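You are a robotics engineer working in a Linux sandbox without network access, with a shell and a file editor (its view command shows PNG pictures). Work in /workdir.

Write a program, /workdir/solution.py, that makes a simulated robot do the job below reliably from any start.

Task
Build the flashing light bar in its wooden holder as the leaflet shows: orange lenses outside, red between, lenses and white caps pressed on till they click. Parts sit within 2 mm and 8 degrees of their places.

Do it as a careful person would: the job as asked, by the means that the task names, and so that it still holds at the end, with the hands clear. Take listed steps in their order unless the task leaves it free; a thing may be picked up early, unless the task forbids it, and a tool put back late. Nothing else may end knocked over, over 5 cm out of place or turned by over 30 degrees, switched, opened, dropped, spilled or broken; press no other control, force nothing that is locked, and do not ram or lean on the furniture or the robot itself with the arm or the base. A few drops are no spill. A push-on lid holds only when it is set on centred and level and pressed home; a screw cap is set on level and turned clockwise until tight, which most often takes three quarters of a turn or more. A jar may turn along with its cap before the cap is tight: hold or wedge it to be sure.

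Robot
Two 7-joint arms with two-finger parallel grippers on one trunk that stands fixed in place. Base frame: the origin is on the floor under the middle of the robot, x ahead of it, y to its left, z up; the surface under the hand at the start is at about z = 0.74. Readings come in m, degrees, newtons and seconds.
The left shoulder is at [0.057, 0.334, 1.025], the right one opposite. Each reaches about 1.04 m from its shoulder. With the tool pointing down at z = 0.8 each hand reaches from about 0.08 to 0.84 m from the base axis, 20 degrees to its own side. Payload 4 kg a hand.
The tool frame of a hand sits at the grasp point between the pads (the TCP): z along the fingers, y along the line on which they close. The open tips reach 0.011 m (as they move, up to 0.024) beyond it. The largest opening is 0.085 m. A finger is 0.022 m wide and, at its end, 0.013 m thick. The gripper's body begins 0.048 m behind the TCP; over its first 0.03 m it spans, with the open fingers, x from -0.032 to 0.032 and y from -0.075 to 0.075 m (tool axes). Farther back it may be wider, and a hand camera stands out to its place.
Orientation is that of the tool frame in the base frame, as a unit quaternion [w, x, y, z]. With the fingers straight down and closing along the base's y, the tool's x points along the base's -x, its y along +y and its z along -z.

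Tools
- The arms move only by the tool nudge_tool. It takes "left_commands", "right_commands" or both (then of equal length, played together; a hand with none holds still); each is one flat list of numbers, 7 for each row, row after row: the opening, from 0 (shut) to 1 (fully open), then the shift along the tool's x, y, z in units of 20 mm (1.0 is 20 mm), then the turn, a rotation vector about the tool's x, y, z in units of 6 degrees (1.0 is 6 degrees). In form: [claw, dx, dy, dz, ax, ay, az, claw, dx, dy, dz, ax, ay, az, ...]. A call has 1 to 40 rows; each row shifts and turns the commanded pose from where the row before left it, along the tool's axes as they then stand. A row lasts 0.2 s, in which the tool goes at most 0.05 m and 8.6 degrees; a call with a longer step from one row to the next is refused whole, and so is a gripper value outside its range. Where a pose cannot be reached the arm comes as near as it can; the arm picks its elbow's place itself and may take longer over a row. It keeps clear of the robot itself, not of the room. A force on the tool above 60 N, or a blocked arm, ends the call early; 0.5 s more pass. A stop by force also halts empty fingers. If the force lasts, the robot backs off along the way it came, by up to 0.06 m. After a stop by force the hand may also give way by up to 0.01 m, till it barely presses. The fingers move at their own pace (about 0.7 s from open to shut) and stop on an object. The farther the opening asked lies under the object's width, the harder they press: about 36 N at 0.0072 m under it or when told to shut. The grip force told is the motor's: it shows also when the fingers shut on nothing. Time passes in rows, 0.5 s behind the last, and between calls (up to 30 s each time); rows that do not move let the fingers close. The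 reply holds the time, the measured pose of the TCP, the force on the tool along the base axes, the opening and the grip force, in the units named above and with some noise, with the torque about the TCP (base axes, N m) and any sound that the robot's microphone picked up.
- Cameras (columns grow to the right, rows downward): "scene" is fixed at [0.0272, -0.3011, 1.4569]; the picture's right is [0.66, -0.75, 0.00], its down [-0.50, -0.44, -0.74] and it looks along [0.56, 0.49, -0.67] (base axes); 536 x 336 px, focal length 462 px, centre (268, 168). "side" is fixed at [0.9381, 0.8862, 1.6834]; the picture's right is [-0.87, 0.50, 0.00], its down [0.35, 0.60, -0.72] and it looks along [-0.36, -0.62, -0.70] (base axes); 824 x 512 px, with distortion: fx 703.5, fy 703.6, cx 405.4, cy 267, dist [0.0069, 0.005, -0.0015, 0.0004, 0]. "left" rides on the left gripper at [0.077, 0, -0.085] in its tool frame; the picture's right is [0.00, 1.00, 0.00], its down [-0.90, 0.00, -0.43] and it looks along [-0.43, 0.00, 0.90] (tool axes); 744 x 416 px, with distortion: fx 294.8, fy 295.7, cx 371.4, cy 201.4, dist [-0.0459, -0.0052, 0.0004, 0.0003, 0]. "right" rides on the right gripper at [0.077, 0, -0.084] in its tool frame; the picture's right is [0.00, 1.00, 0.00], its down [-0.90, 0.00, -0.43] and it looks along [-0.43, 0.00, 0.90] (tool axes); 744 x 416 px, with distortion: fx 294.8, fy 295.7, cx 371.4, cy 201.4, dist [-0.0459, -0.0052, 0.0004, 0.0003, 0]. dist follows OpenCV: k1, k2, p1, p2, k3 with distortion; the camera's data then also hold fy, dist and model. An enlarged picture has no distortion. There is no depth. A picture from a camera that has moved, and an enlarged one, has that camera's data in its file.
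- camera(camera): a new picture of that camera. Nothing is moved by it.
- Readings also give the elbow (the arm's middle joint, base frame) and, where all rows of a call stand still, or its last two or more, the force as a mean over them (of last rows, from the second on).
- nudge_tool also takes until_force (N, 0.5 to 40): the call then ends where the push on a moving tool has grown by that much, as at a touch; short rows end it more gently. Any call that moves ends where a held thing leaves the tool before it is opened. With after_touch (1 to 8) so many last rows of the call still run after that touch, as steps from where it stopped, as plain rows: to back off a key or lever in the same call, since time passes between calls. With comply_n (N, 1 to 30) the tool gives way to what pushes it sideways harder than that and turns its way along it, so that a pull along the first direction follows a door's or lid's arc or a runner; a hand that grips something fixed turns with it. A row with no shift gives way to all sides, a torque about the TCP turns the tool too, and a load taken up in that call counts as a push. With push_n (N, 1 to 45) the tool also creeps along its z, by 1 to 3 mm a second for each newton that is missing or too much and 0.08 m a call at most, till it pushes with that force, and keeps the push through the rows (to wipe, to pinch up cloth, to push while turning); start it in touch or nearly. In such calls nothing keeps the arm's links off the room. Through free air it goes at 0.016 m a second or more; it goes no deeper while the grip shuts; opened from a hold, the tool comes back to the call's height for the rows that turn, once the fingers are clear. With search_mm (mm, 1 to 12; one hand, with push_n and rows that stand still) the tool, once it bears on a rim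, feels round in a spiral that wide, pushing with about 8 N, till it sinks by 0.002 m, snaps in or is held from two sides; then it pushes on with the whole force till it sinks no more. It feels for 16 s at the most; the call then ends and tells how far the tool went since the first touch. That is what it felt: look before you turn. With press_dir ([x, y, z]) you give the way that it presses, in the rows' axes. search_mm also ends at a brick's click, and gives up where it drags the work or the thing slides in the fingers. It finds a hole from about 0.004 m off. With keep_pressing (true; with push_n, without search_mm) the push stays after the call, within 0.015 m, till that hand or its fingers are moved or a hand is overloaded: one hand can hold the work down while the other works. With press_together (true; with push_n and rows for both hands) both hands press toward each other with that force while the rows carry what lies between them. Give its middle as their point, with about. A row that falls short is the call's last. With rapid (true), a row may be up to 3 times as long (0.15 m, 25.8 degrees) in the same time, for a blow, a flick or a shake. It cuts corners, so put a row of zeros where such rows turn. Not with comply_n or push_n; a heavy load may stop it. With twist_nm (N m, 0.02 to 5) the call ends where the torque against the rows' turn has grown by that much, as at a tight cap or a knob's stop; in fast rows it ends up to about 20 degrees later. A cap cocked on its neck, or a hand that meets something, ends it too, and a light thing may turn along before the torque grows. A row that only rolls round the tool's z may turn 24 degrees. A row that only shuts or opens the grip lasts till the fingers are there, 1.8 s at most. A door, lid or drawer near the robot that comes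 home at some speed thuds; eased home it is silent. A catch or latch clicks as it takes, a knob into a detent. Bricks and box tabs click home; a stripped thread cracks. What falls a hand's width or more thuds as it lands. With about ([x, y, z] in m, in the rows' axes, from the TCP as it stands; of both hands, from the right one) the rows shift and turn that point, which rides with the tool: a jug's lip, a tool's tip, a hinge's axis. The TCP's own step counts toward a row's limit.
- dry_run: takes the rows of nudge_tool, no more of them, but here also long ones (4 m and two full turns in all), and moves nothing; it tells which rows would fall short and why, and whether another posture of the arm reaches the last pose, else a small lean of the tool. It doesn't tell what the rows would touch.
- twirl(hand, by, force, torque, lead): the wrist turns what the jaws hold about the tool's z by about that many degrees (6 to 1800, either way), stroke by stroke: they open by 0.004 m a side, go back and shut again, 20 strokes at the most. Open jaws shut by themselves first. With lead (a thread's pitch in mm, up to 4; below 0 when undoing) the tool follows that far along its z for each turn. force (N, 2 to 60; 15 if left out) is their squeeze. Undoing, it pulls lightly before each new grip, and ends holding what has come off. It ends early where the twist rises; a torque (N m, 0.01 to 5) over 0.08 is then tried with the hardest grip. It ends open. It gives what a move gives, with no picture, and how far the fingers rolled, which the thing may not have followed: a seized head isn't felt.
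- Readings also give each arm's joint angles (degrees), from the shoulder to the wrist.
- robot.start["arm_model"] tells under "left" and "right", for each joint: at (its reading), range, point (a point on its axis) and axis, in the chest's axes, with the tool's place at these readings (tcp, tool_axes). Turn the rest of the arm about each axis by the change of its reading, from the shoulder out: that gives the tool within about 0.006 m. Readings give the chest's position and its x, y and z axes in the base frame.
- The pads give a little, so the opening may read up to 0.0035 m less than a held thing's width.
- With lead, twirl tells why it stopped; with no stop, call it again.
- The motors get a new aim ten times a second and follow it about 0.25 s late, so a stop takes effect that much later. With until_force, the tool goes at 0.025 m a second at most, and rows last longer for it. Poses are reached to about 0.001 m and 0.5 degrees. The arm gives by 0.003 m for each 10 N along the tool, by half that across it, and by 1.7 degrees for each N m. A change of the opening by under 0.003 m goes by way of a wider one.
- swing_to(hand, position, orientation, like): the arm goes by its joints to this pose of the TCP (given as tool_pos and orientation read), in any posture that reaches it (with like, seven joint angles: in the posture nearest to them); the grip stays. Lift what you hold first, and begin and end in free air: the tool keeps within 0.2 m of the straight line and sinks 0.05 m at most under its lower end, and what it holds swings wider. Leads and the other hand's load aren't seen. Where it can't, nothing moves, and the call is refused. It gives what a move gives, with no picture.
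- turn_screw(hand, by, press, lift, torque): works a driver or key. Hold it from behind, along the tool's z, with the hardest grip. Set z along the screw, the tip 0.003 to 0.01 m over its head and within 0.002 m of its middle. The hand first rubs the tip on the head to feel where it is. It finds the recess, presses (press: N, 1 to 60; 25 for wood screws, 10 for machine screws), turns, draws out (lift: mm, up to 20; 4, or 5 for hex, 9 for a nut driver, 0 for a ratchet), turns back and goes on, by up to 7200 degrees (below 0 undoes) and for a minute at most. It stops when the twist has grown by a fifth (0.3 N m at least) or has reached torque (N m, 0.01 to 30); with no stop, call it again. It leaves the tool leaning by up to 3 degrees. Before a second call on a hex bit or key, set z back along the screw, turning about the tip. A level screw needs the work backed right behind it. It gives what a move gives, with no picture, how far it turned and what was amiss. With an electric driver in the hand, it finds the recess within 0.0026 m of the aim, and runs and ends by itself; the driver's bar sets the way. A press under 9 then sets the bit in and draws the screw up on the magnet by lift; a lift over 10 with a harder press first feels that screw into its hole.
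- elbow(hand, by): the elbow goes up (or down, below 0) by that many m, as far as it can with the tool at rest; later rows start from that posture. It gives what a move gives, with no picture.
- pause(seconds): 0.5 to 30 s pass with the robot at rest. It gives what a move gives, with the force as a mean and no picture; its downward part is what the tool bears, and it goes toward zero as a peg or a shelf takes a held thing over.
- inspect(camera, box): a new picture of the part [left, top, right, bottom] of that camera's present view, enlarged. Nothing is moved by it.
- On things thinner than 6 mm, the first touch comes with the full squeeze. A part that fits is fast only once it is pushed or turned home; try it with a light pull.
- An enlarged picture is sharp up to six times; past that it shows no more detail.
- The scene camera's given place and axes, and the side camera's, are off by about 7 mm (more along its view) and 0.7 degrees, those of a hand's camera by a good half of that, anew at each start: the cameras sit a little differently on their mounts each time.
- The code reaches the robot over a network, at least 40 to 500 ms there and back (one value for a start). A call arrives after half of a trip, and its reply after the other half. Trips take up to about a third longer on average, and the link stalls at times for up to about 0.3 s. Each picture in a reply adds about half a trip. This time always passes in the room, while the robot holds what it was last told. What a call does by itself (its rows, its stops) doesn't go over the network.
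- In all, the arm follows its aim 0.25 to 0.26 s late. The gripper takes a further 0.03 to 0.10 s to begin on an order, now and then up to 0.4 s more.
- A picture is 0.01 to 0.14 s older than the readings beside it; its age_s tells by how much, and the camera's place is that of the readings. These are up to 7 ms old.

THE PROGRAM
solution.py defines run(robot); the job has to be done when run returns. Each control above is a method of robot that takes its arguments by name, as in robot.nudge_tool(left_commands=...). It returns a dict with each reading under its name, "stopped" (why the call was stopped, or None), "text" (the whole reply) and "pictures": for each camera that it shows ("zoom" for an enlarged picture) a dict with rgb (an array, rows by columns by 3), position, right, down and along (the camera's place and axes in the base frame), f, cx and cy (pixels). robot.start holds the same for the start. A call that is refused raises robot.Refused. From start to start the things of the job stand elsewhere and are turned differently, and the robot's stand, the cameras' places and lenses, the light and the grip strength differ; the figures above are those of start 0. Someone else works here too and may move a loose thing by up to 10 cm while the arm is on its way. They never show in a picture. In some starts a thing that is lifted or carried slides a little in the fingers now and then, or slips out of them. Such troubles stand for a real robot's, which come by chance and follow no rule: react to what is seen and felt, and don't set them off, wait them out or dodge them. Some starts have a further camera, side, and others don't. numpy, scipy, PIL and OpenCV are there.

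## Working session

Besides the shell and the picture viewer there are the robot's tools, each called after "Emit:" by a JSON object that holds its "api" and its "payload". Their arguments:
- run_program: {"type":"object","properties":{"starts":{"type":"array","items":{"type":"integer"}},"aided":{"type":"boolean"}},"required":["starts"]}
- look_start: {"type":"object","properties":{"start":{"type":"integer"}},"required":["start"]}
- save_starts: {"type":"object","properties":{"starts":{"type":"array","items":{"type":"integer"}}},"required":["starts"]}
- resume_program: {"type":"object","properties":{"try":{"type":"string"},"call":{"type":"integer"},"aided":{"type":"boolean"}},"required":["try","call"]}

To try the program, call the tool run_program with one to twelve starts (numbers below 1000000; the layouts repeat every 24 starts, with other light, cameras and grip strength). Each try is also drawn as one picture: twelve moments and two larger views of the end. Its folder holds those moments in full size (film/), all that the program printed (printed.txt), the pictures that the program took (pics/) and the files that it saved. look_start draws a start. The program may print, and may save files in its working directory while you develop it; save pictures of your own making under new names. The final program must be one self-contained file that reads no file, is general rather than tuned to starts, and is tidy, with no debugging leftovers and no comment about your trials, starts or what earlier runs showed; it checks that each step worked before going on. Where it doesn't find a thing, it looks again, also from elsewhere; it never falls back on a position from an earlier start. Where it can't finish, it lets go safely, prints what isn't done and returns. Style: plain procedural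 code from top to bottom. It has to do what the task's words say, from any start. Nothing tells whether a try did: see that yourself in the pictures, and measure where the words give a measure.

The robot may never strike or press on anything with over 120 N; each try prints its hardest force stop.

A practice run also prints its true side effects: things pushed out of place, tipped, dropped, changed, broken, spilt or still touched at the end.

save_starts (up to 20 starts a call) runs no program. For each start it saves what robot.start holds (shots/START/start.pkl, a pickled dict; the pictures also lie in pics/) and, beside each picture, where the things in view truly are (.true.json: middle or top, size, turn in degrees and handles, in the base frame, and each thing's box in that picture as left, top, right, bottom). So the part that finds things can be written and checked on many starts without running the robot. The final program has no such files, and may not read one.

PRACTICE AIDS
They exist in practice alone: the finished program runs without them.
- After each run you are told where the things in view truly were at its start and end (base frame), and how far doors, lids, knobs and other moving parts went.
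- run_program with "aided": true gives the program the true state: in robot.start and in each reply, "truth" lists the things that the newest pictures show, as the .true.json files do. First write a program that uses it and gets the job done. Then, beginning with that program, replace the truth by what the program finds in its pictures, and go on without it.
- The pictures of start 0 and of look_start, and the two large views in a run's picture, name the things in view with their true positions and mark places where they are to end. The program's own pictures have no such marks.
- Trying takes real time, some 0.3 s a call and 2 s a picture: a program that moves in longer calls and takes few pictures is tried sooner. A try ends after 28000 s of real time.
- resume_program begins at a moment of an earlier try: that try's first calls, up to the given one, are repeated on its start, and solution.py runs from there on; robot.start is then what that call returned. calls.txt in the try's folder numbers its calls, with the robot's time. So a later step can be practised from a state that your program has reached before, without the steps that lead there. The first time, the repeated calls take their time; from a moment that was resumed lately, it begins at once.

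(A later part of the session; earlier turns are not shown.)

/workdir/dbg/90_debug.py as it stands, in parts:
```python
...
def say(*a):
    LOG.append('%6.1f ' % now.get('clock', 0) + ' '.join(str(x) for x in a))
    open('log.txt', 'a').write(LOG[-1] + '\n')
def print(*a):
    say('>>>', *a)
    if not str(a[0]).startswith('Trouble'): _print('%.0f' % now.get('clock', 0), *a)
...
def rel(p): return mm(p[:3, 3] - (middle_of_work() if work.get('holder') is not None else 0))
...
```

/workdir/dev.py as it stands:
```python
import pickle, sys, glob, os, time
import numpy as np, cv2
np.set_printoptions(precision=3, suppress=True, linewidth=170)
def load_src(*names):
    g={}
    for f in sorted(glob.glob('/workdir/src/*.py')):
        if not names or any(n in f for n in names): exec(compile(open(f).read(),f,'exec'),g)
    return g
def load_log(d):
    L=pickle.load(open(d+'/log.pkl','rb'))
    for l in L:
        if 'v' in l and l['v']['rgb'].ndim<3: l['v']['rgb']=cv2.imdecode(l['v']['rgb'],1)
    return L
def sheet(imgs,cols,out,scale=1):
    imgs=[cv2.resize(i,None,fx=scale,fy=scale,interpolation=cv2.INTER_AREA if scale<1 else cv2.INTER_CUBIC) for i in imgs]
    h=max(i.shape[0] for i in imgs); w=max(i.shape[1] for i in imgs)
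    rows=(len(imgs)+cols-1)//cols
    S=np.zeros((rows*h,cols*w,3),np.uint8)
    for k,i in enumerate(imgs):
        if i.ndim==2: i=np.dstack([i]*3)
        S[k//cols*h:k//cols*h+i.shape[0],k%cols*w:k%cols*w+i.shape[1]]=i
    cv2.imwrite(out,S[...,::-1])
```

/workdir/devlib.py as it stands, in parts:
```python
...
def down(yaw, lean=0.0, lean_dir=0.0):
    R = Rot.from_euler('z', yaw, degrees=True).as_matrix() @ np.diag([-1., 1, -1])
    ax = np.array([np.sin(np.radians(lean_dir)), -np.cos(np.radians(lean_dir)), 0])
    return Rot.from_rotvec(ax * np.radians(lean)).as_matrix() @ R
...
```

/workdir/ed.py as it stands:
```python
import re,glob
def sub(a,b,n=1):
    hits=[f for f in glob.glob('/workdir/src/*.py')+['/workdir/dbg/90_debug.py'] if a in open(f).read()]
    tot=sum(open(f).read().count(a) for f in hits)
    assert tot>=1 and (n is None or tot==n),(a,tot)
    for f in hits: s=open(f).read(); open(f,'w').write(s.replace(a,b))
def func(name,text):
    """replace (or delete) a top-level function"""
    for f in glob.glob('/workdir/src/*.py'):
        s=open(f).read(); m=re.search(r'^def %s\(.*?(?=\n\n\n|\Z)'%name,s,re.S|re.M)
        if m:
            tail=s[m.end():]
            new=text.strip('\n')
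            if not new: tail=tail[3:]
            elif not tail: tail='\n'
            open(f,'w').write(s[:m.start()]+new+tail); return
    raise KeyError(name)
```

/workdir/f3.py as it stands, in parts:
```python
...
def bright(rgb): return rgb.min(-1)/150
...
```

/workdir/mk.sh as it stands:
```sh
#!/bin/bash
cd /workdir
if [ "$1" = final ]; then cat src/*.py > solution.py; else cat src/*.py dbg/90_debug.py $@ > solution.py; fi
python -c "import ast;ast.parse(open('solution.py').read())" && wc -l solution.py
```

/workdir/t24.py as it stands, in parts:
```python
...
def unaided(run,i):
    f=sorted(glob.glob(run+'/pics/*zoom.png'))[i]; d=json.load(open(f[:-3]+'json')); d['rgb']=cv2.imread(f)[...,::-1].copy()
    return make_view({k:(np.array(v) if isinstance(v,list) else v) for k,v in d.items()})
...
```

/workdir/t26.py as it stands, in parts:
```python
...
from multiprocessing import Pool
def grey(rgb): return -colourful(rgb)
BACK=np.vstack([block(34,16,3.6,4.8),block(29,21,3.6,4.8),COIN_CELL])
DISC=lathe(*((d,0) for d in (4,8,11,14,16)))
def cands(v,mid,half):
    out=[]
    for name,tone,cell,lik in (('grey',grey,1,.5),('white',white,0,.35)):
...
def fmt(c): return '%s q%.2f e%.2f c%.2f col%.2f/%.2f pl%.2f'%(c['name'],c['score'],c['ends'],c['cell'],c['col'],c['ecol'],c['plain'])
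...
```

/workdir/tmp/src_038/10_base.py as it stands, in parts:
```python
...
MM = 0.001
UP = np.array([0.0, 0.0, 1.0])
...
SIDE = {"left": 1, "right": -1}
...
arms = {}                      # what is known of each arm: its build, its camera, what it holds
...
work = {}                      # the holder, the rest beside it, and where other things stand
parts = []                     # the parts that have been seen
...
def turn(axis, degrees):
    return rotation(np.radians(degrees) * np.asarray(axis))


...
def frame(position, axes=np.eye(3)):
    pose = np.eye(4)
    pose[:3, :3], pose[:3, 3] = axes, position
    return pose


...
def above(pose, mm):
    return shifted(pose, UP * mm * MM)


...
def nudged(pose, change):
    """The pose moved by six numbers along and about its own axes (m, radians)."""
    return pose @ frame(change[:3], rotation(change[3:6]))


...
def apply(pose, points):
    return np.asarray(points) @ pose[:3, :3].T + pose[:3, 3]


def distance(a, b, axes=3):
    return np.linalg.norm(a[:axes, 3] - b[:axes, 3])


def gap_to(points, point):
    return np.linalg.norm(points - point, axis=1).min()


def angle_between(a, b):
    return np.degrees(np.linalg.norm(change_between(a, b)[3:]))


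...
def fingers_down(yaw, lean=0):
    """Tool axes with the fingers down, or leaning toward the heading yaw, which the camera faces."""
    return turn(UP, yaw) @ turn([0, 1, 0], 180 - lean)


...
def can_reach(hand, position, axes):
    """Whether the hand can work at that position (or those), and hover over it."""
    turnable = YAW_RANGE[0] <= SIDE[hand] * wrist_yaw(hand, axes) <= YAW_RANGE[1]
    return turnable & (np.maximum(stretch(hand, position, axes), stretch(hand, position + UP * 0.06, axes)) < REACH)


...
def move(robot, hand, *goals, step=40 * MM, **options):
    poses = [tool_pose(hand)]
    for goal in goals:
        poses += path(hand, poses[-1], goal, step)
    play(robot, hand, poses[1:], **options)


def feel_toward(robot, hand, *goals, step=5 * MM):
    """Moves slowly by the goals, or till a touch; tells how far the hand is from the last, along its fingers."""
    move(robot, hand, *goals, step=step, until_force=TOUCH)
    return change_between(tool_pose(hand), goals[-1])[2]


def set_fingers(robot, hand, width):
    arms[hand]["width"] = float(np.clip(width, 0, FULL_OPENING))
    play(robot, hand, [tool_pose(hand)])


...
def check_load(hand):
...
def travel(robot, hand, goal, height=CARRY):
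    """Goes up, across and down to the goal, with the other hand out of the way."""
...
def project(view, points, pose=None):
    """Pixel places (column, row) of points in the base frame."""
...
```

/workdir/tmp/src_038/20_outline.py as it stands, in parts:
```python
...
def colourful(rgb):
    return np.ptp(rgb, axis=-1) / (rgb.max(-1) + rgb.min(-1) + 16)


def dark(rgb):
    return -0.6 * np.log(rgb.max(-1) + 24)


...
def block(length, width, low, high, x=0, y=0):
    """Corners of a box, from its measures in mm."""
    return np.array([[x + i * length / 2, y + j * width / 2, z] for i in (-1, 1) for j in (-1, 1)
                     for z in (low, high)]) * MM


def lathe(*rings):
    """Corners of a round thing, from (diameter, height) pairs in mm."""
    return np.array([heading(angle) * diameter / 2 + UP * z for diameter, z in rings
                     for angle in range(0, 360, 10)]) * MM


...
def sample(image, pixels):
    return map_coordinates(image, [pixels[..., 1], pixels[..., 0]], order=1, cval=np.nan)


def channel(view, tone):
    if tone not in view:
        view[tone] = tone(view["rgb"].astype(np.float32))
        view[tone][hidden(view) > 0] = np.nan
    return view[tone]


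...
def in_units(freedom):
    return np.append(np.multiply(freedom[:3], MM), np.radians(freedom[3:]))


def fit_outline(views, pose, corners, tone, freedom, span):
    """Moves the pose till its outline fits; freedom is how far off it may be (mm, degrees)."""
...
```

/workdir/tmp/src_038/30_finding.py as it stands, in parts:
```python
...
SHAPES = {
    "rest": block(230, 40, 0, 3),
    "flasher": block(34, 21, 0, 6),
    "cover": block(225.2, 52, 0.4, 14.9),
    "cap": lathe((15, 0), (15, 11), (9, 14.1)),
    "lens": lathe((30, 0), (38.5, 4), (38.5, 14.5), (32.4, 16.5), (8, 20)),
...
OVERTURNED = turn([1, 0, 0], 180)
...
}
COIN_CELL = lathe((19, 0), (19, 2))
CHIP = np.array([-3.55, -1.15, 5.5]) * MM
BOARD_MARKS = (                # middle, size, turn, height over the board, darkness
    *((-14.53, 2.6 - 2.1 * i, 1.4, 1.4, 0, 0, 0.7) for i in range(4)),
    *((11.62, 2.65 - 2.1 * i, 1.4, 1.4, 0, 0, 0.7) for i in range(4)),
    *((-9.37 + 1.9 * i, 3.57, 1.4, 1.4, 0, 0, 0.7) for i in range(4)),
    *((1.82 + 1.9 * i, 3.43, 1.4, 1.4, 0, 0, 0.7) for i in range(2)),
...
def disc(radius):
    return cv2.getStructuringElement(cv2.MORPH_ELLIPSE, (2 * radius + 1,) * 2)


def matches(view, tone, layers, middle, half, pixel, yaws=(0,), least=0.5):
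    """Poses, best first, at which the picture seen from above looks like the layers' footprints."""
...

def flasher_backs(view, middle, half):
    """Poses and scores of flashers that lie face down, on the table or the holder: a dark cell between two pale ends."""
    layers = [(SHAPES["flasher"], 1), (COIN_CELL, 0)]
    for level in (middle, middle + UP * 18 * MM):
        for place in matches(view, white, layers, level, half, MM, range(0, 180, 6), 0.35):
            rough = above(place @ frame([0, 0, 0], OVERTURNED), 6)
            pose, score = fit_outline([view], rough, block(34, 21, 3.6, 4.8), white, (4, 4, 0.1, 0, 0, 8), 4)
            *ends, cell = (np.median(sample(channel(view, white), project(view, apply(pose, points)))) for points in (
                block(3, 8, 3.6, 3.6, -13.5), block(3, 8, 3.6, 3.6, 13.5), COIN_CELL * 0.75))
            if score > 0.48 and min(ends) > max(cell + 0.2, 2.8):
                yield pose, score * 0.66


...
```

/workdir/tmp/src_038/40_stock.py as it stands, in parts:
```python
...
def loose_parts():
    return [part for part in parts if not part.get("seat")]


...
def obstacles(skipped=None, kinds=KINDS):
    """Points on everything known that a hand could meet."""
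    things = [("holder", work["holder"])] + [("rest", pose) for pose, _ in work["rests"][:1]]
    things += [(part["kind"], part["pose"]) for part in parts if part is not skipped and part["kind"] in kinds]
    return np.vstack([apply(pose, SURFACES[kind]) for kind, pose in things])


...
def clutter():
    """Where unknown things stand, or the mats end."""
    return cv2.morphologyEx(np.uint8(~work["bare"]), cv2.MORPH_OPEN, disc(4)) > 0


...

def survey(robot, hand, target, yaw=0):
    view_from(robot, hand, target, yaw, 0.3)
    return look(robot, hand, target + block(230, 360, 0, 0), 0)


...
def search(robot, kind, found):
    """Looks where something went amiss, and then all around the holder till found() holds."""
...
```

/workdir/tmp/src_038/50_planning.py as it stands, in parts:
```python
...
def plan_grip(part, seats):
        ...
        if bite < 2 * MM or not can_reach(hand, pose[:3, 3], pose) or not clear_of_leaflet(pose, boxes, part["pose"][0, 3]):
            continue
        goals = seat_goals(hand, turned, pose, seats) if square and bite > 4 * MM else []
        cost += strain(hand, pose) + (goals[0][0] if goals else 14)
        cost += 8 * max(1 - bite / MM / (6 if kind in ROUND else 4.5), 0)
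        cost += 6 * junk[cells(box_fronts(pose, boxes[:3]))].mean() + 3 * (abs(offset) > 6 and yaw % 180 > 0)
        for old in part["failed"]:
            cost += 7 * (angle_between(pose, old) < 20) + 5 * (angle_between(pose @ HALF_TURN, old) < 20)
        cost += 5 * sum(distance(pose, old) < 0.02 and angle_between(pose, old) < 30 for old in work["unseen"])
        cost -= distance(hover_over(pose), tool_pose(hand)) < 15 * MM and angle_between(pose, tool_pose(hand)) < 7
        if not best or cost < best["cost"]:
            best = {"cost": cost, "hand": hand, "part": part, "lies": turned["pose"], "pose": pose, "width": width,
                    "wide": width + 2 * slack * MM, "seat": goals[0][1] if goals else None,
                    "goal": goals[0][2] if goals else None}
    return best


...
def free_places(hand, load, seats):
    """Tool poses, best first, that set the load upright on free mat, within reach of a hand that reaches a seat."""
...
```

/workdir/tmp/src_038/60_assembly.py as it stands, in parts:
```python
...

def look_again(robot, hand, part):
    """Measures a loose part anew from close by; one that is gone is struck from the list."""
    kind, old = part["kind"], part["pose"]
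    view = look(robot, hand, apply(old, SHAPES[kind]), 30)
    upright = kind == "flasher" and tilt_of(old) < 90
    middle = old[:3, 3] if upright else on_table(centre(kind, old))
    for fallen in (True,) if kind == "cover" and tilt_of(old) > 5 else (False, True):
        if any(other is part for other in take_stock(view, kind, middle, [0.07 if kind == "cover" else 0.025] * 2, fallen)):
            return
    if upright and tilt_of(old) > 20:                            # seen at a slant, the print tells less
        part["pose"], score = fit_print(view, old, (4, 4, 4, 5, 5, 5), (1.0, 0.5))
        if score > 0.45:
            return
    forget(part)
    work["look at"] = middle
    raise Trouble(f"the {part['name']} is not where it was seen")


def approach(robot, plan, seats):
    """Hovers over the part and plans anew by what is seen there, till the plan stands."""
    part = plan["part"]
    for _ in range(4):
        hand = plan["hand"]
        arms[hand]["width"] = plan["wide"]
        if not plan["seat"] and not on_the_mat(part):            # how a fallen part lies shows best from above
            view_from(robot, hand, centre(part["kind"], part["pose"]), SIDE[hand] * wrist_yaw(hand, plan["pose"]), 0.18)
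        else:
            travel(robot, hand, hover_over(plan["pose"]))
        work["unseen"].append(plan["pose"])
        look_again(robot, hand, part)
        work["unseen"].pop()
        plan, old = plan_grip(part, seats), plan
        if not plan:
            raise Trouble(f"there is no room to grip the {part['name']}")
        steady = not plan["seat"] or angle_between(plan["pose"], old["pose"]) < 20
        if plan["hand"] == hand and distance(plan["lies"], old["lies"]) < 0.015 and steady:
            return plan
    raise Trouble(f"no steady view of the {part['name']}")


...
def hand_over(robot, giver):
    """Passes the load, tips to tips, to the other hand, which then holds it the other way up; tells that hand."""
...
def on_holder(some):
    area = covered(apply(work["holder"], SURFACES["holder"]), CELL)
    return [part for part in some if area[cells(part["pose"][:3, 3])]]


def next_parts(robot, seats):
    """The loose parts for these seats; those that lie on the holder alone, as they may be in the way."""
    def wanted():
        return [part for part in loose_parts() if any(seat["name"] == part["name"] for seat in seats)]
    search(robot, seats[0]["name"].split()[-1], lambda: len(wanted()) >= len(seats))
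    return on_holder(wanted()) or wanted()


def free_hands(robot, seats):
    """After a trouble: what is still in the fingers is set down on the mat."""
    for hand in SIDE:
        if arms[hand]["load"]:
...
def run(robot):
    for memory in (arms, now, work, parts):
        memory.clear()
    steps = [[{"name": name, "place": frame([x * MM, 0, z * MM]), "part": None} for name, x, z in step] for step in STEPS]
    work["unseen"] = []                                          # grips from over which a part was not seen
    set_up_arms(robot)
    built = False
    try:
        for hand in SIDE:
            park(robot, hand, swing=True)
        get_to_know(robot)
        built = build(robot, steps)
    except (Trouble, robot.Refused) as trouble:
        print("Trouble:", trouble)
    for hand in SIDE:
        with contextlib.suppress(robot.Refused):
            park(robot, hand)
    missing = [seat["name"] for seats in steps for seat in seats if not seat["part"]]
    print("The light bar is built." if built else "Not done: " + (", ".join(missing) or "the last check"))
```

```bash
cd /workdir && python - <<'E'
from t26 import *
R=pickle.load(open('tmp/t26.pkl','rb'))
G=[c for c in R if c['name']=='grey']
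up=[c for c in G if c['is']=='flasher']; print('face-up',len(up),'plain',np.sort([c['plain'] for c in up])[:12], 'q',np.quantile([c['score'] for c in up],[0,.5,1]))
print('others, grey')
for c in sorted([c for c in G if not c['is'].startswith('flasher')],key=lambda c:-c['score'])[:12]: print(c['at'],c['is'],c['pos'],fmt(c))
print('white pass accepted')
for c in sorted([c for c in R if c['name']=='white' and c['is']!='flasher-down' and c['score']>.48 and c['ends']>max(c['cell']+.2,2.8)],key=lambda c:-c['score'])[:25]: print(c['at'],c['is'],c['pos'],fmt(c))
E
```

```text
face-up 63 plain [0.156 0.174 0.18  0.201 0.206 0.209 0.21  0.213 0.214 0.215 0.215 0.219] q [0.408 0.875 0.992]
others, grey
('028_start83', 22) other [0.667 0.221 0.746] grey q0.60 enan c2.56 col0.02/nan pl0.01
('028_start83', 16) other [0.666 0.219 0.746] grey q0.55 e2.59 c2.59 col0.02/0.02 pl0.00
('032_start121', 5) other [ 0.862 -0.189  0.746] grey q0.52 e2.52 c2.52 col0.02/0.03 pl0.01
('032_start121', 13) other [ 0.804 -0.009  0.746] grey q0.52 e2.41 c2.42 col0.15/0.16 pl0.01
('032_start120', 5) other [ 0.68  -0.033  0.746] grey q0.50 e2.60 c2.60 col0.02/0.03 pl0.01
('032_start120', 5) other [ 0.647 -0.029  0.746] grey q0.49 e2.62 c2.62 col0.02/0.03 pl0.00
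('032_start125', 5) other [0.695 0.141 0.746] grey q0.49 e2.55 c2.55 col0.04/0.04 pl0.01
('032_start125', 5) other [0.661 0.143 0.746] grey q0.49 e2.53 c2.53 col0.04/0.04 pl0.01
('032_start125', 5) other [ 0.683 -0.061  0.746] grey q0.49 e2.52 c2.53 col0.04/0.04 pl0.01
('032_start129', 47) other [0.784 0.229 0.746] grey q0.49 e2.56 c2.57 col0.01/0.01 pl0.01
('032_start129', 47) other [0.758 0.026 0.746] grey q0.49 e2.54 c2.55 col0.01/0.01 pl0.01
('032_start130', 5) other [ 0.674 -0.173  0.746] grey q0.49 e2.56 c2.57 col0.02/0.03 pl0.01
white pass accepted
('036_start41', 12) other [0.653 0.371 0.746] white q0.57 e3.10 c2.84 col0.07/0.03 pl0.11
('032_start121', 12) other [0.654 0.272 0.746] white q0.54 e3.01 c2.79 col0.08/0.09 pl0.17
('038_start19', -32) other [0.65  0.268 0.746] white q0.51 e3.19 c2.75 col0.29/0.06 pl0.08
('038_start19', -35) other [0.65  0.268 0.746] white q0.50 e3.19 c2.99 col0.25/0.06 pl0.08
('038_start19', -44) other [0.65  0.268 0.746] white q0.50 e3.23 c2.99 col0.23/0.06 pl0.10
('038_start19', -49) other [0.65  0.269 0.746] white q0.50 e3.20 c2.85 col0.29/0.06 pl0.08
('032_start129', 17) other [0.655 0.369 0.746] white q0.50 e3.11 c2.67 col0.33/0.05 pl0.15
('032_start121', 12) other [0.654 0.319 0.746] white q0.49 e2.99 c2.38 col0.43/0.09 pl0.08
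```

```bash
cd /workdir && python - <<'E'
from ed import *
sub('''def dark(rgb):''','''def grey(rgb):
    return -colourful(rgb)


def dark(rgb):''')
sub('''COIN_CELL = lathe((19, 0), (19, 2))
''','''COIN_CELL = lathe((19, 0), (19, 2))
BOARD = np.vstack([block(34, 16, 3.6, 4.8), block(29, 21, 3.6, 4.8)])
BACKS = (                      # of flashers: the tone, the height in mm, whether the cell has that tone, the least score
    (grey, 0, True, 0.7), (white, 0, False, 0.48), (white, 18, False, 0.48), (white, 18, True, 0.6),
)
''')
func('flasher_backs','''
def shows_back(view, pose):
    """Whether a colourless coin cell shows between two pale ends: dark, or plain where it mirrors something bright."""
    def tones(tone, points):
        return sample(channel(view, tone), project(view, apply(pose, points)))
    ends = np.min([np.median(tones(white, block(3, 8, 3.6, 3.6, x))) for x in (-13.5, 13.5)])
    face = lathe(*((diameter, 0) for diameter in (4, 8, 11, 14, 16)))
    plain = np.ptp(np.quantile(tones(dark, face), (0.5, 0.88))) < 0.14
    darker = np.median(tones(white, COIN_CELL * 0.75)) < ends - 0.2
    return ends > 2.8 and np.median(tones(colourful, face)) < 0.15 and (plain or darker)


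def flasher_backs(view, middle, half):
    """Poses and scores of flashers that lie face down. By the grey and black parts only their paleness tells them."""
    known = obstacles(kinds=["cover"])
    for tone, height, toned, least in BACKS:
        layers = [(SHAPES["flasher"], 1), (COIN_CELL, int(toned))]
        outline = np.vstack([BOARD, COIN_CELL]) if toned else BOARD
        for place in matches(view, tone, layers, middle + UP * height * MM, half, MM, range(0, 180, 6), least * 0.7):
            if tone is grey or gap_to(known, place[:3, 3]) < 20 * MM:
                rough = above(place @ frame([0, 0, 0], OVERTURNED), 6)
                pose, score = fit_outline([view], rough, outline, tone, (4, 4, 0.1, 0, 0, 8), 4)
                if score > least and shows_back(view, pose):
                    yield pose, score * 0.66
''')
sub('''    return cv2.morphologyEx(np.uint8(~work["bare"]), cv2.MORPH_OPEN, disc(4)) > 0''',
'''    things = cv2.morphologyEx(np.uint8(~work["bare"]), cv2.MORPH_OPEN, disc(4))
    return cv2.morphologyEx(things, cv2.MORPH_CLOSE, disc(5)) > 0''')
sub('''        work["unseen"].append(plan["pose"])
        look_again(robot, hand, part)
        work["unseen"].pop()
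''','''        look_again(robot, hand, part)
''')
sub('''    work["look at"] = middle
    raise''','''    work["look at"] = middle
    work["unseen"].append(frame(middle, view["tool"][:3, :3]))
    raise''')
sub('''        cost += 5 * sum(distance(pose, old) < 0.02 and angle_between(pose, old) < 30 for old in work["unseen"])
''','''        cost += 5 * sum(old[:3, 1] @ axes[:, 1] > 0.85 for old in failed_looks(part))
''')
sub('''def survey(robot''','''def failed_looks(part):
    """The close looks that showed no such part at its place, each as that place with the hand's axes."""
    return [old for old in work["unseen"] if distance(old, part["pose"], 2) < 0.02]


def survey(robot''')
sub('''    work["unseen"] = []                                          # grips from over which a part was not seen
''','''    work["unseen"] = []
''')
func('next_parts','''
def next_parts(robot, seats):
    """The loose parts for these seats; those that lie on the holder alone, as they may be in the way."""
    def wanted():
        return [part for part in loose_parts() if any(seat["name"] == part["name"] for seat in seats)]

    def trusted():                                               # what keeps failing may be a look-alike
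        return [part for part in wanted() if on_holder([part]) or len(part["failed"] + failed_looks(part)) % 4 < 3]
    search(robot, seats[0]["name"].split()[-1], lambda: len(trusted()) >= len(seats))
    return on_holder(wanted()) or trusted() or wanted()
''')
E
cat > t27.py <<'E'
from t24 import *
from multiprocessing import Pool
def setwork(run):
    work.clear(); parts.clear()
    if run.startswith('runs/038'):
        h=np.array([.675,-.095,.74]); work.update(holder=frame(h,turn(UP,-90)),rests=[(frame(h+[-.11,.115,0],turn(UP,-90)),1)])
    else: work.update(pickle.load(open(run+'/work.pkl','rb')))
def one(a):
    run,k=a; setwork(run)
    if k<0: v=unaided(run,-k); T=[dict(name='flasher',centre=[.7845,-.2635,.743],tilt=180)]
    else: l=load_log(run)[k]; v=l['v']; T=l['truth']
    for t in T:
        if 'cover' in t['name']: parts.append(dict(kind='cover',pose=frame(np.array(t['centre'])-UP*.008,turn(UP,t['yaw']))))
    e=v['pose']; mid=e[:3,3]+e[:3,2]*(.74-e[2,3])/e[2,2]; t0=time.time()
    F=list(flasher_backs(v,mid,(.125,.19) if v['f']<1000 else (.04,.04))); R=[]
    for p,q in F:
        t=min(T,key=lambda t:np.linalg.norm(p[:2,3]-t['centre'][:2])); d=np.linalg.norm(p[:2,3]-t['centre'][:2])
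        R.append(((t['name'][:7]+('-down' if t['tilt']>150 else '')) if d<.012 else 'other',round(q/.66,2),round(d/MM,1),p[:3,3].round(3)))
    exp=[t for t in T if 'flasher' in t['name'] and t['tilt']>150 and t['centre'][2]>.7 and 40<project(v,np.array(t['centre']))[0]<704 and 40<project(v,np.array(t['centre']))[1]<376]
    return run[5:],k,len(exp),R,time.time()-t0
if __name__=='__main__':
    jobs=[(r,k) for r,k,*_ in pickle.load(open('tmp/backs.pkl','rb'))]+[('runs/038_start19',-i) for i in (26,27,75,81,29,30,32,33,35,42,44,45,48,49,52)]
    for run in sorted(glob.glob('runs/032_start1[23][0159]'))+['runs/036_start41','runs/037_start34','runs/037_start29']:
        L=pickle.load(open(run+'/log.pkl','rb')); jobs+=[(run,k) for k,l in enumerate(L) if l['tag']=='survey'][:6]+[(run,k) for k,l in enumerate(L) if l['tag']=='view_holder'][:2]
    with Pool(2) as P: R=P.map(one,jobs)
    print(len(R),'time',np.mean([r[-1] for r in R]),max(r[-1] for r in R))
    print('missed',[r[:2] for r in R if r[2] and not any(x[0]=='flasher-down' for x in r[3])])
    print('found',[(r[1],[x[1:3] for x in r[3] if x[0]=='flasher-down']) for r in R if r[2]])
    for r in R:
        bad=[x for x in r[3] if x[0]!='flasher-down']
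        if bad: print('FALSE',r[:2],bad)
E
time python t27.py 2>&1 | sed 's/np.float64//g'
```

```text
Still running in the background as job /tmp/bash_jobs.1000/b61d1194eb09 (pid 6007).
```

```bash
cat /tmp/bash_jobs.1000/b61d1194eb09/std{out,err} | cut -c1-1400
```

```text
96 time 12.966496241589388 20.10529398918152
missed [('022_start58', 61), ('022_start58', 64)]
found [(51, [((0.96), (0.4))]), (52, [((0.88), (0.6))]), (53, [((0.94), (0.4))]), (55, [((0.81), (1.0))]), (61, []), (64, []), (15, [((0.94), (0.6))]), (16, [((0.88), (0.2))]), (17, [((0.94), (0.7))]), (16, [((0.9), (0.2))]), (24, [((0.81), (0.4))]), (28, [((0.8), (0.5))]), (29, [((0.93), (0.5))]), (16, [((0.86), (0.6)), ((0.7), (0.6))]), (22, [((0.86), (0.4)), ((0.62), (0.5))]), (29, [((0.91), (0.5)), ((0.82), (0.5))]), (30, [((0.93), (0.5))]), (-26, [((0.81), (0.6))]), (-27, [((0.86), (1.1))]), (-75, [((0.85), (1.1))]), (-81, [((0.92), (1.9))])]
FALSE ('022_start58', 53) [('other', (0.67), (53.0), array([0.455, 0.073, 0.746])), ('other', (0.62), (50.8), array([0.467, 0.075, 0.764]))]
FALSE ('022_start58', 61) [('other', (0.48), (48.6), array([ 0.587, -0.039,  0.764])), ('other', (0.49), (58.0), array([ 0.565, -0.046,  0.764]))]
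FALSE ('027_start81', 24) [('other', (0.48), (24.7), array([0.66 , 0.097, 0.746]))]
FALSE ('028_start83', 16) [('other', (0.48), (70.2), array([0.567, 0.208, 0.746])), ('other', (0.51), (103.8), array([0.593, 0.003, 0.746])), ('other', (0.48), (90.0), array([0.587, 0.016, 0.764]))]
FALSE ('028_start83', 22) [('other', (0.48), (30.2), array([0.561, 0.204, 0.746])), ('other', (0.58), (101.4), array([ 0.587, -0.002,  0.746]))]
FALSE ('038_start19', -26) [('other', (0.56), (140.3), array([ 0.665, -0.189,  0.764])), ('other', (0.55), (118.5), array([ 0.688, -0.195,  0.764]))]
FALSE ('032_start120', 23) [('other', (0.57), (39.0), array([0.591, 0.162, 0.746])), ('other', (0.49), (26.8), array([0.557, 0.147, 0.764]))]
FALSE ('032_start121', 19) [('other', (0.55), (59.2), array([ 0.691, -0.152,  0.746])), ('other', (0.57), (67.0), array([ 0.67 , -0.152,  0.746])), ('other', (0.5), (25.2), array([0.68 , 0.052, 0.764]))]
FALSE ('032_start121', 28) [('other', (0.59), (16.6), array([ 0.69 , -0.028,  0.746])), ('other', (0.57), (37.6), array([ 0.69 , -0.153,  0.746])), ('other', (0.51), (16.2), array([ 0.69 , -0.111,  0.746])), ('other', (0.54), (18.3), array([ 0.69 , -0.058,  0.746]))]
FALSE ('032_start125', 12) [('other', (0.49), (29.1), array([0.456, 0.122, 0.746])), ('other', (0.49), (40.9), array([0.453, 0.134, 0.764]))]
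FALSE ('032_start125', 21) [('other', (0.6), (17.4), array([0.592, 0.172, 0.746])), ('other', (0.55), (19.7), array([0.592, 0.142, 0.746])), ('other', (0.58), (38.7), array([0.592, 0.213, 0.746])), ('other', (0.51), (26.4), array([0.558, 0.197, 0.764])), ('other', (0.49), (63.1), array([0.58 , 0.042, 0.764]))]
FALSE ('032_start125', 28) [('other', (0.57), (39.9), array([0.592, 0.212, 0.746])), ('other', (0.5), (25.6), array([0.557, 0.014, 0.764])), ('other', (0.48), (26.8), array([0.558, 0.197, 0.764]))]
FALSE ('032_start129', 16) [('other', (0.56), (51.0), array([0.691, 0.112, 0.746])), ('other', (0.59), (64.3), array([0.671, 0.112, 0.746]))]
FALSE ('032_start129', 22) [('other', (0.56), (38.9), array([0.691, 0.112, 0.746]))]
FALSE ('032_start130', 23) [('other', (0.58), (40.1), array([0.592, 0.163, 0.746])), ('other', (0.53), (26.5), array([ 0.557, -0.036,  0.764]))]
FALSE ('032_start131', 17) [('other', (0.57), (46.9), array([0.591, 0.212, 0.746])), ('other', (0.59), (49.1), array([0.571, 0.212, 0.746])), ('other', (0.5), (63.9), array([0.58 , 0.041, 0.764]))]
FALSE ('032_start131', 29) [('other', (0.56), (39.7), array([0.591, 0.212, 0.746]))]
FALSE ('036_start41', 35) [('other', (0.68), (97.8), array([0.566, 0.081, 0.764]))]
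FALSE ('036_start41', 24) [('other', (0.59), (17.6), array([0.692, 0.12 , 0.746])), ('other', (0.55), (17.3), array([0.692, 0.037, 0.746])), ('other', (0.55), (19.6), array([0.692, 0.09 , 0.746])), ('other', (0.49), (26.1), array([ 0.657, -0.036,  0.764])), ('other', (0.49), (26.8), array([0.657, 0.146, 0.764]))]
FALSE ('037_start34', 23) [('other', (0.48), (34.8), array([0.561, 0.158, 0.746])), ('other', (0.51), (34.7), array([ 0.581, -0.045,  0.764])), ('other', (0.53), (36.5), array([ 0.565, -0.046,  0.764]))]
FALSE ('037_start34', 29) [('other', (0.5), (28.7), array([ 0.588, -0.04 ,  0.764])), ('other', (0.48), (33.8), array([ 0.565, -0.046,  0.764]))]
FALSE ('037_start34', 20) [('other', (0.49), (37.6), array([0.59 , 0.162, 0.746]))]
FALSE ('037_start34', 21) [('other', (0.48), (41.1), array([ 0.556, -0.046,  0.746])), ('other', (0.52), (37.4), array([ 0.589, -0.046,  0.746])), ('other', (0.49), (29.0), array([ 0.563, -0.036,  0.764])), ('flasher', (0.48), (8.1), array([0.569, 0.126, 0.764]))]
FALSE ('037_start29', 12) [('other', (0.48), (41.7), array([0.452, 0.135, 0.764]))]
FALSE ('037_start29', 36) [('other', (0.5), (102.8), array([0.593, 0.004, 0.746])), ('other', (0.48), (30.0), array([0.558, 0.2  , 0.764]))]
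FALSE ('037_start29', 21) [('other', (0.61), (41.9), array([0.591, 0.213, 0.746])), ('other', (0.51), (28.6), array([0.557, 0.196, 0.764]))]
FALSE ('037_start29', 24) [('other', (0.61), (42.1), array([0.59 , 0.213, 0.746])), ('other', (0.51), (21.0), array([0.597, 0.124, 0.746])), ('flasher', (0.52), (8.7), array([0.585, 0.122, 0.764]))]

real	11m42.614s
user	21m15.159s
sys	0m5.888s
```

```bash
cd /workdir && python - <<'E'
from ed import *
sub('''BACKS = (                      # of flashers: the tone, the height in mm, whether the cell has that tone, the least score
    (grey, 0, True, 0.7), (white, 0, False, 0.48), (white, 18, False, 0.48), (white, 18, True, 0.6),
)
''','')
func('shows_back','''
def shows_back(view, pose, may_mirror):
    """Whether a colourless coin cell shows between two pale ends: dark, or plain where it mirrors something bright."""
    def tones(tone, points):
        return sample(channel(view, tone), project(view, apply(pose, points)))
    ends = np.min([np.median(tones(white, block(3, 8, 3.6, 3.6, x))) for x in (-13.5, 13.5)])
    face = lathe(*((diameter, 0) for diameter in (4, 8, 11, 14, 16)))
    plain = np.ptp(np.quantile(tones(dark, face), (0.5, 0.88))) < 0.14
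    darker = np.median(tones(white, COIN_CELL * 0.75)) < ends - 0.2
    return ends > 2.8 and np.median(tones(colourful, face)) < 0.15 and (darker or plain and may_mirror)
''')
func('flasher_backs','''
def flasher_backs(view, middle, half):
    """Poses and scores of flashers that lie face down: grey on the mat, or pale with a dark cell on and by the holder."""
    known = obstacles(kinds=["cover"])
    for tone, height, least in ((grey, 0, 0.7), (white, 0, 0.52), (white, 18, 0.52)):
        on_mat = tone is grey
        layers = [(BOARD, 1), (COIN_CELL, int(on_mat))]
        outline = np.vstack([BOARD, COIN_CELL]) if on_mat else BOARD
        for place in matches(view, tone, layers, middle + UP * height * MM, half, MM, range(0, 180, 6), least * 0.7):
            if on_mat or gap_to(known, place[:3, 3]) < 20 * MM:
                rough = above(place @ frame([0, 0, 0], OVERTURNED), 6)
                pose, score = fit_outline([view], rough, outline, tone, (4, 4, 0.1, 0, 0, 8), 4)
                if score > least and shows_back(view, pose, on_mat):
                    yield pose, score * 0.66
''')
E
sed -i "s/if v\['f'\]<1000 else/if v['f']<1000 else/; s/(.125,.19) if/(.14,.24) if/" t27.py; (time python t27.py) 2>&1 | sed 's/np.float64//g' | cut -c1-1200
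```

```text
Still running in the background as job /tmp/bash_jobs.1000/1427f78814af (pid 6086).
```

```bash
cat /tmp/bash_jobs.1000/1427f78814af/std{out,err} | cut -c1-1400
```

```text
96 time 12.017945957680544 16.32413125038147
missed []
found [(51, [((0.96), (0.5))]), (52, [((0.88), (0.6))]), (53, [((0.94), (0.4))]), (55, [((0.81), (1.0))]), (61, [((0.95), (0.8))]), (64, [((0.87), (1.0))]), (15, [((0.94), (0.6))]), (16, [((0.88), (0.2))]), (17, [((0.94), (0.7))]), (16, [((0.9), (0.2))]), (24, [((0.79), (0.4))]), (28, [((0.8), (0.5))]), (29, [((0.93), (0.5))]), (16, [((0.86), (0.6))]), (22, [((0.86), (0.4))]), (29, [((0.91), (0.5)), ((0.82), (0.5))]), (30, [((0.93), (0.5))]), (-26, [((0.81), (0.6))]), (-27, [((0.86), (1.1))]), (-75, [((0.85), (1.1))]), (-81, [((0.92), (1.9))])]

real	10m56.866s
user	19m39.170s
sys	0m7.083s
```

```bash
cd /workdir && cat > dbg/x9.py <<'E'

# flashers left face down, on the mat and on the holder
rng = np.random.default_rng(int(time.time() * 1000) % 100000)
DONE = []
_fit9 = fit_in
def fit_in(robot, hand, seat, goal):
    if len(DONE) >= 2 or len(DONE) > sum(1 for p in parts if p.get('seat')) / 2: return _fit9(robot, hand, seat, goal)
    hand = hand_over(robot, hand); load = arms[hand]['load']
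    if len(DONE) == 0:
        pose = list(itertools.islice(free_places(hand, load, []), 0, 3000, 100)); pose = pose[rng.integers(len(pose))]
    else:
        pose = above(nudged(goal, in_units((rng.uniform(-8, 8), rng.uniform(-12, 12), 0, 0, 0, 0))), 30)
        pose = frame(pose[:3, 3], fingers_down(SIDE[hand] * rng.uniform(30, 200)))
        if not can_reach(hand, pose[:3, 3], pose): pose = frame(pose[:3, 3], fingers_down(SIDE[hand] * 180, -15))
    DONE.append(1)
    travel(robot, hand, above(pose, 15)); feel_toward(robot, hand, pose)
    w = arms[hand]['width']; set_fingers(robot, hand, .035); move(robot, hand, above(pose, 40)); set_fingers(robot, hand, w)
    say('DROP face down', rel(pose)); check_load(hand)
STEPS = STEPS[:1]
TRIES = 30
E
./mk.sh dbg/x9.py
```

```text
1692 solution.py
```

Emit:
{"api": "run_program", "payload": {"starts": [43,45,42], "aided": true}}

```text
start 43: the program ran to its end; ended at 6976 s after 1306 calls; force stops 0; side effects: bar module1 on the floor; bar module2 on the floor; bar module3 on the floor; picture: runs/039_start43/film.png
truly, at the start (base frame, m): flasher unit middle [0.615, 0.037, 0.743], turned -91.0 degrees; flasher unit middle [0.636, 0.161, 0.743], turned -145.0 degrees; flasher unit middle [0.53, -0.056, 0.743], turned -82.0 degrees; flasher unit middle [0.749, -0.145, 0.743], turned 70.0 degrees; black front cover middle [0.83, -0.068, 0.748], turned -102.0 degrees; white post cap middle [0.757, 0.031, 0.747], turned -105.0 degrees; white post cap middle [0.691, 0.143, 0.747], turned -69.0 degrees; orange lens middle [0.588, -0.19, 0.75], turned -79.0 degrees; red lens middle [0.564, -0.118, 0.75], turned 66.0 degrees; red lens middle [0.691, -0.274, 0.75], turned 6.0 degrees; orange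 lens middle [0.597, -0.282, 0.75], turned -84.0 degrees; red signal lamp middle [0.54, 0.26, 0.752], turned -89.0 degrees; teal round cell middle [0.6, 0.245, 0.751], turned -90.0 degrees; green signal lamp middle [0.54, 0.31, 0.752], turned -85.0 degrees; teal round cell middle [0.65, 0.245, 0.751], turned -90.0 degrees; blue relay middle [0.547, 0.362, 0.758], turned -95.0 degrees
truly, at the end (base frame, m): flasher unit middle [0.143, 0.622, 0.003], turned -162.0 degrees; flasher unit middle [-0.257, -0.686, 0.003], turned -69.0 degrees; flasher unit middle [0.275, 0.157, 0.003], turned 157.0 degrees; flasher unit middle [0.522, -0.088, 0.743], turned 143.0 degrees; black front cover middle [0.83, -0.068, 0.748], turned -102.0 degrees; white post cap middle [0.757, 0.031, 0.747], turned -105.0 degrees; white post cap middle [0.691, 0.143, 0.747], turned -69.0 degrees; orange lens middle [0.588, -0.19, 0.75], turned -79.0 degrees; red lens middle [0.593, -0.129, 0.75], turned 106.0 degrees; red lens middle [0.691, -0.274, 0.75], turned 6.0 degrees; orange lens middle [0.597, -0.282, 0.75], turned -84.0 degrees; grey back plate middle [0.675, -0.095, 0.763], turned -90.0 degrees; blue relay middle [0.547, 0.362, 0.758], turned -95.0 degrees; yellow fuse carrier middle [0.547, 0.41, 0.752], turned -86.0 degrees; brown probe block middle [0.547, 0.455, 0.752], turned -92.0 degrees; green signal lamp middle [0.54, 0.31, 0.752], turned -85.0 degrees
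6971 Not done: flasher, flasher, flasher, flasher
6976 verdict [('flasher', -72), ('flasher', -24), ('flasher', 24), ('flasher', 72)]

start 45: the program ran to its end; ended at 5346 s after 1033 calls; force stops 0; side effects: bar module4 on the floor; picture: runs/039_start45/film.png
truly, at the start (base frame, m): flasher unit middle [0.43, 0.229, 0.743], turned 180.0 degrees; flasher unit middle [0.631, 0.172, 0.743], turned 61.0 degrees; flasher unit middle [0.545, -0.193, 0.743], turned -18.0 degrees; flasher unit middle [0.423, -0.257, 0.743], turned -51.0 degrees; black front cover middle [0.7, -0.031, 0.748], turned -97.0 degrees; white post cap middle [0.515, 0.152, 0.747], turned -97.0 degrees; white post cap middle [0.603, 0.129, 0.747], turned -69.0 degrees; orange lens middle [0.48, -0.177, 0.75], turned -100.0 degrees; red lens middle [0.434, -0.086, 0.75], turned -159.0 degrees; red lens middle [0.569, -0.258, 0.75], turned 12.0 degrees; orange lens middle [0.484, -0.257, 0.75], turned -71.0 degrees; spacer sleeve middle [0.63, 0.258, 0.756], turned -90.0 degrees; teal round cell middle [0.5, 0.295, 0.751], turned -90.0 degrees; teal round cell middle [0.55, 0.295, 0.751], turned -90.0 degrees; red signal lamp middle [0.44, 0.31, 0.752], turned -89.0 degrees; spacer sleeve middle [0.63, 0.305, 0.756], turned -90.0 degrees
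truly, at the end (base frame, m): flasher unit middle [0.496, 0.06, 0.745], turned 144.0 degrees; flasher unit middle [0.568, 0.164, 0.743], turned -87.0 degrees; flasher unit middle [0.089, -0.214, 0.049], turned -96.0 degrees; flasher unit middle [-0.068, -0.599, 0.003], turned -116.0 degrees; black front cover middle [0.7, -0.031, 0.748], turned -97.0 degrees; white post cap middle [0.515, 0.152, 0.747], turned -97.0 degrees; white post cap middle [0.603, 0.129, 0.747], turned -69.0 degrees; orange lens middle [0.48, -0.177, 0.75], turned -100.0 degrees; red lens middle [0.434, -0.086, 0.75], turned -159.0 degrees; red lens middle [0.569, -0.258, 0.75], turned 12.0 degrees; orange lens middle [0.484, -0.257, 0.75], turned -71.0 degrees; grey back plate middle [0.575, -0.045, 0.763], turned -90.0 degrees; blue relay middle [0.447, 0.412, 0.758], turned -95.0 degrees; yellow fuse carrier middle [0.447, 0.46, 0.752], turned -86.0 degrees; green signal lamp middle [0.44, 0.36, 0.752], turned -85.0 degrees; brown probe block middle [0.447, 0.505, 0.752], turned -92.0 degrees
5341 Not done: flasher, flasher, flasher, flasher
5345 verdict [('flasher', -72), ('flasher', -24), ('flasher', 24), ('flasher', 72)]

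start 42: the program ran to its end; ended at 964 s after 385 calls; force stops 0; side effects: none; picture: runs/039_start42/film.png
truly, at the start (base frame, m): flasher unit middle [0.705, 0.2, 0.743], turned 134.0 degrees; flasher unit middle [0.438, 0.103, 0.743], turned -161.0 degrees; flasher unit middle [0.498, 0.123, 0.747], turned -86.0 degrees; flasher unit middle [0.712, 0.11, 0.743], turned -103.0 degrees; black front cover middle [0.709, -0.051, 0.748], turned -89.0 degrees; white post cap middle [0.574, 0.235, 0.747], turned -69.0 degrees; white post cap middle [0.775, 0.083, 0.747], turned -110.0 degrees; orange lens middle [0.487, -0.125, 0.75], turned 27.0 degrees; red lens middle [0.509, -0.052, 0.75], turned -113.0 degrees; red lens middle [0.584, -0.163, 0.75], turned -112.0 degrees; orange lens middle [0.507, -0.209, 0.75], turned -132.0 degrees; red signal lamp middle [0.49, 0.36, 0.752], turned -89.0 degrees; teal round cell middle [0.55, 0.345, 0.751], turned -90.0 degrees; green signal lamp middle [0.49, 0.41, 0.752], turned -85.0 degrees; teal round cell middle [0.6, 0.345, 0.751], turned -90.0 degrees; blue relay middle [0.497, 0.462, 0.758], turned -95.0 degrees
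truly, at the end (base frame, m): flasher unit middle [0.705, 0.2, 0.743], turned 134.0 degrees; flasher unit middle [0.438, 0.103, 0.743], turned -161.0 degrees; flasher unit middle [0.498, 0.123, 0.747], turned -86.0 degrees; flasher unit middle [0.707, -0.208, 0.743], turned -94.0 degrees; black front cover middle [0.709, -0.051, 0.748], turned -89.0 degrees; white post cap middle [0.574, 0.235, 0.747], turned -69.0 degrees; white post cap middle [0.775, 0.083, 0.747], turned -110.0 degrees; orange lens middle [0.487, -0.125, 0.75], turned 27.0 degrees; red lens middle [0.509, -0.052, 0.75], turned -113.0 degrees; red lens middle [0.584, -0.163, 0.75], turned -112.0 degrees; orange lens middle [0.507, -0.209, 0.75], turned -132.0 degrees; grey back plate middle [0.625, 0.005, 0.763], turned -90.0 degrees; yellow t-shirt middle [0.579, -0.425, 0.778]; spacer sleeve middle [0.68, 0.308, 0.756], turned -90.0 degrees; teal round cell middle [0.6, 0.345, 0.751], turned -90.0 degrees; teal round cell middle [0.55, 0.345, 0.751], turned -90.0 degrees
960 Not done: flasher, flasher, flasher, flasher
964 verdict [('flasher', -72), ('flasher', -24), ('flasher', 24), ('flasher', 72)]
```

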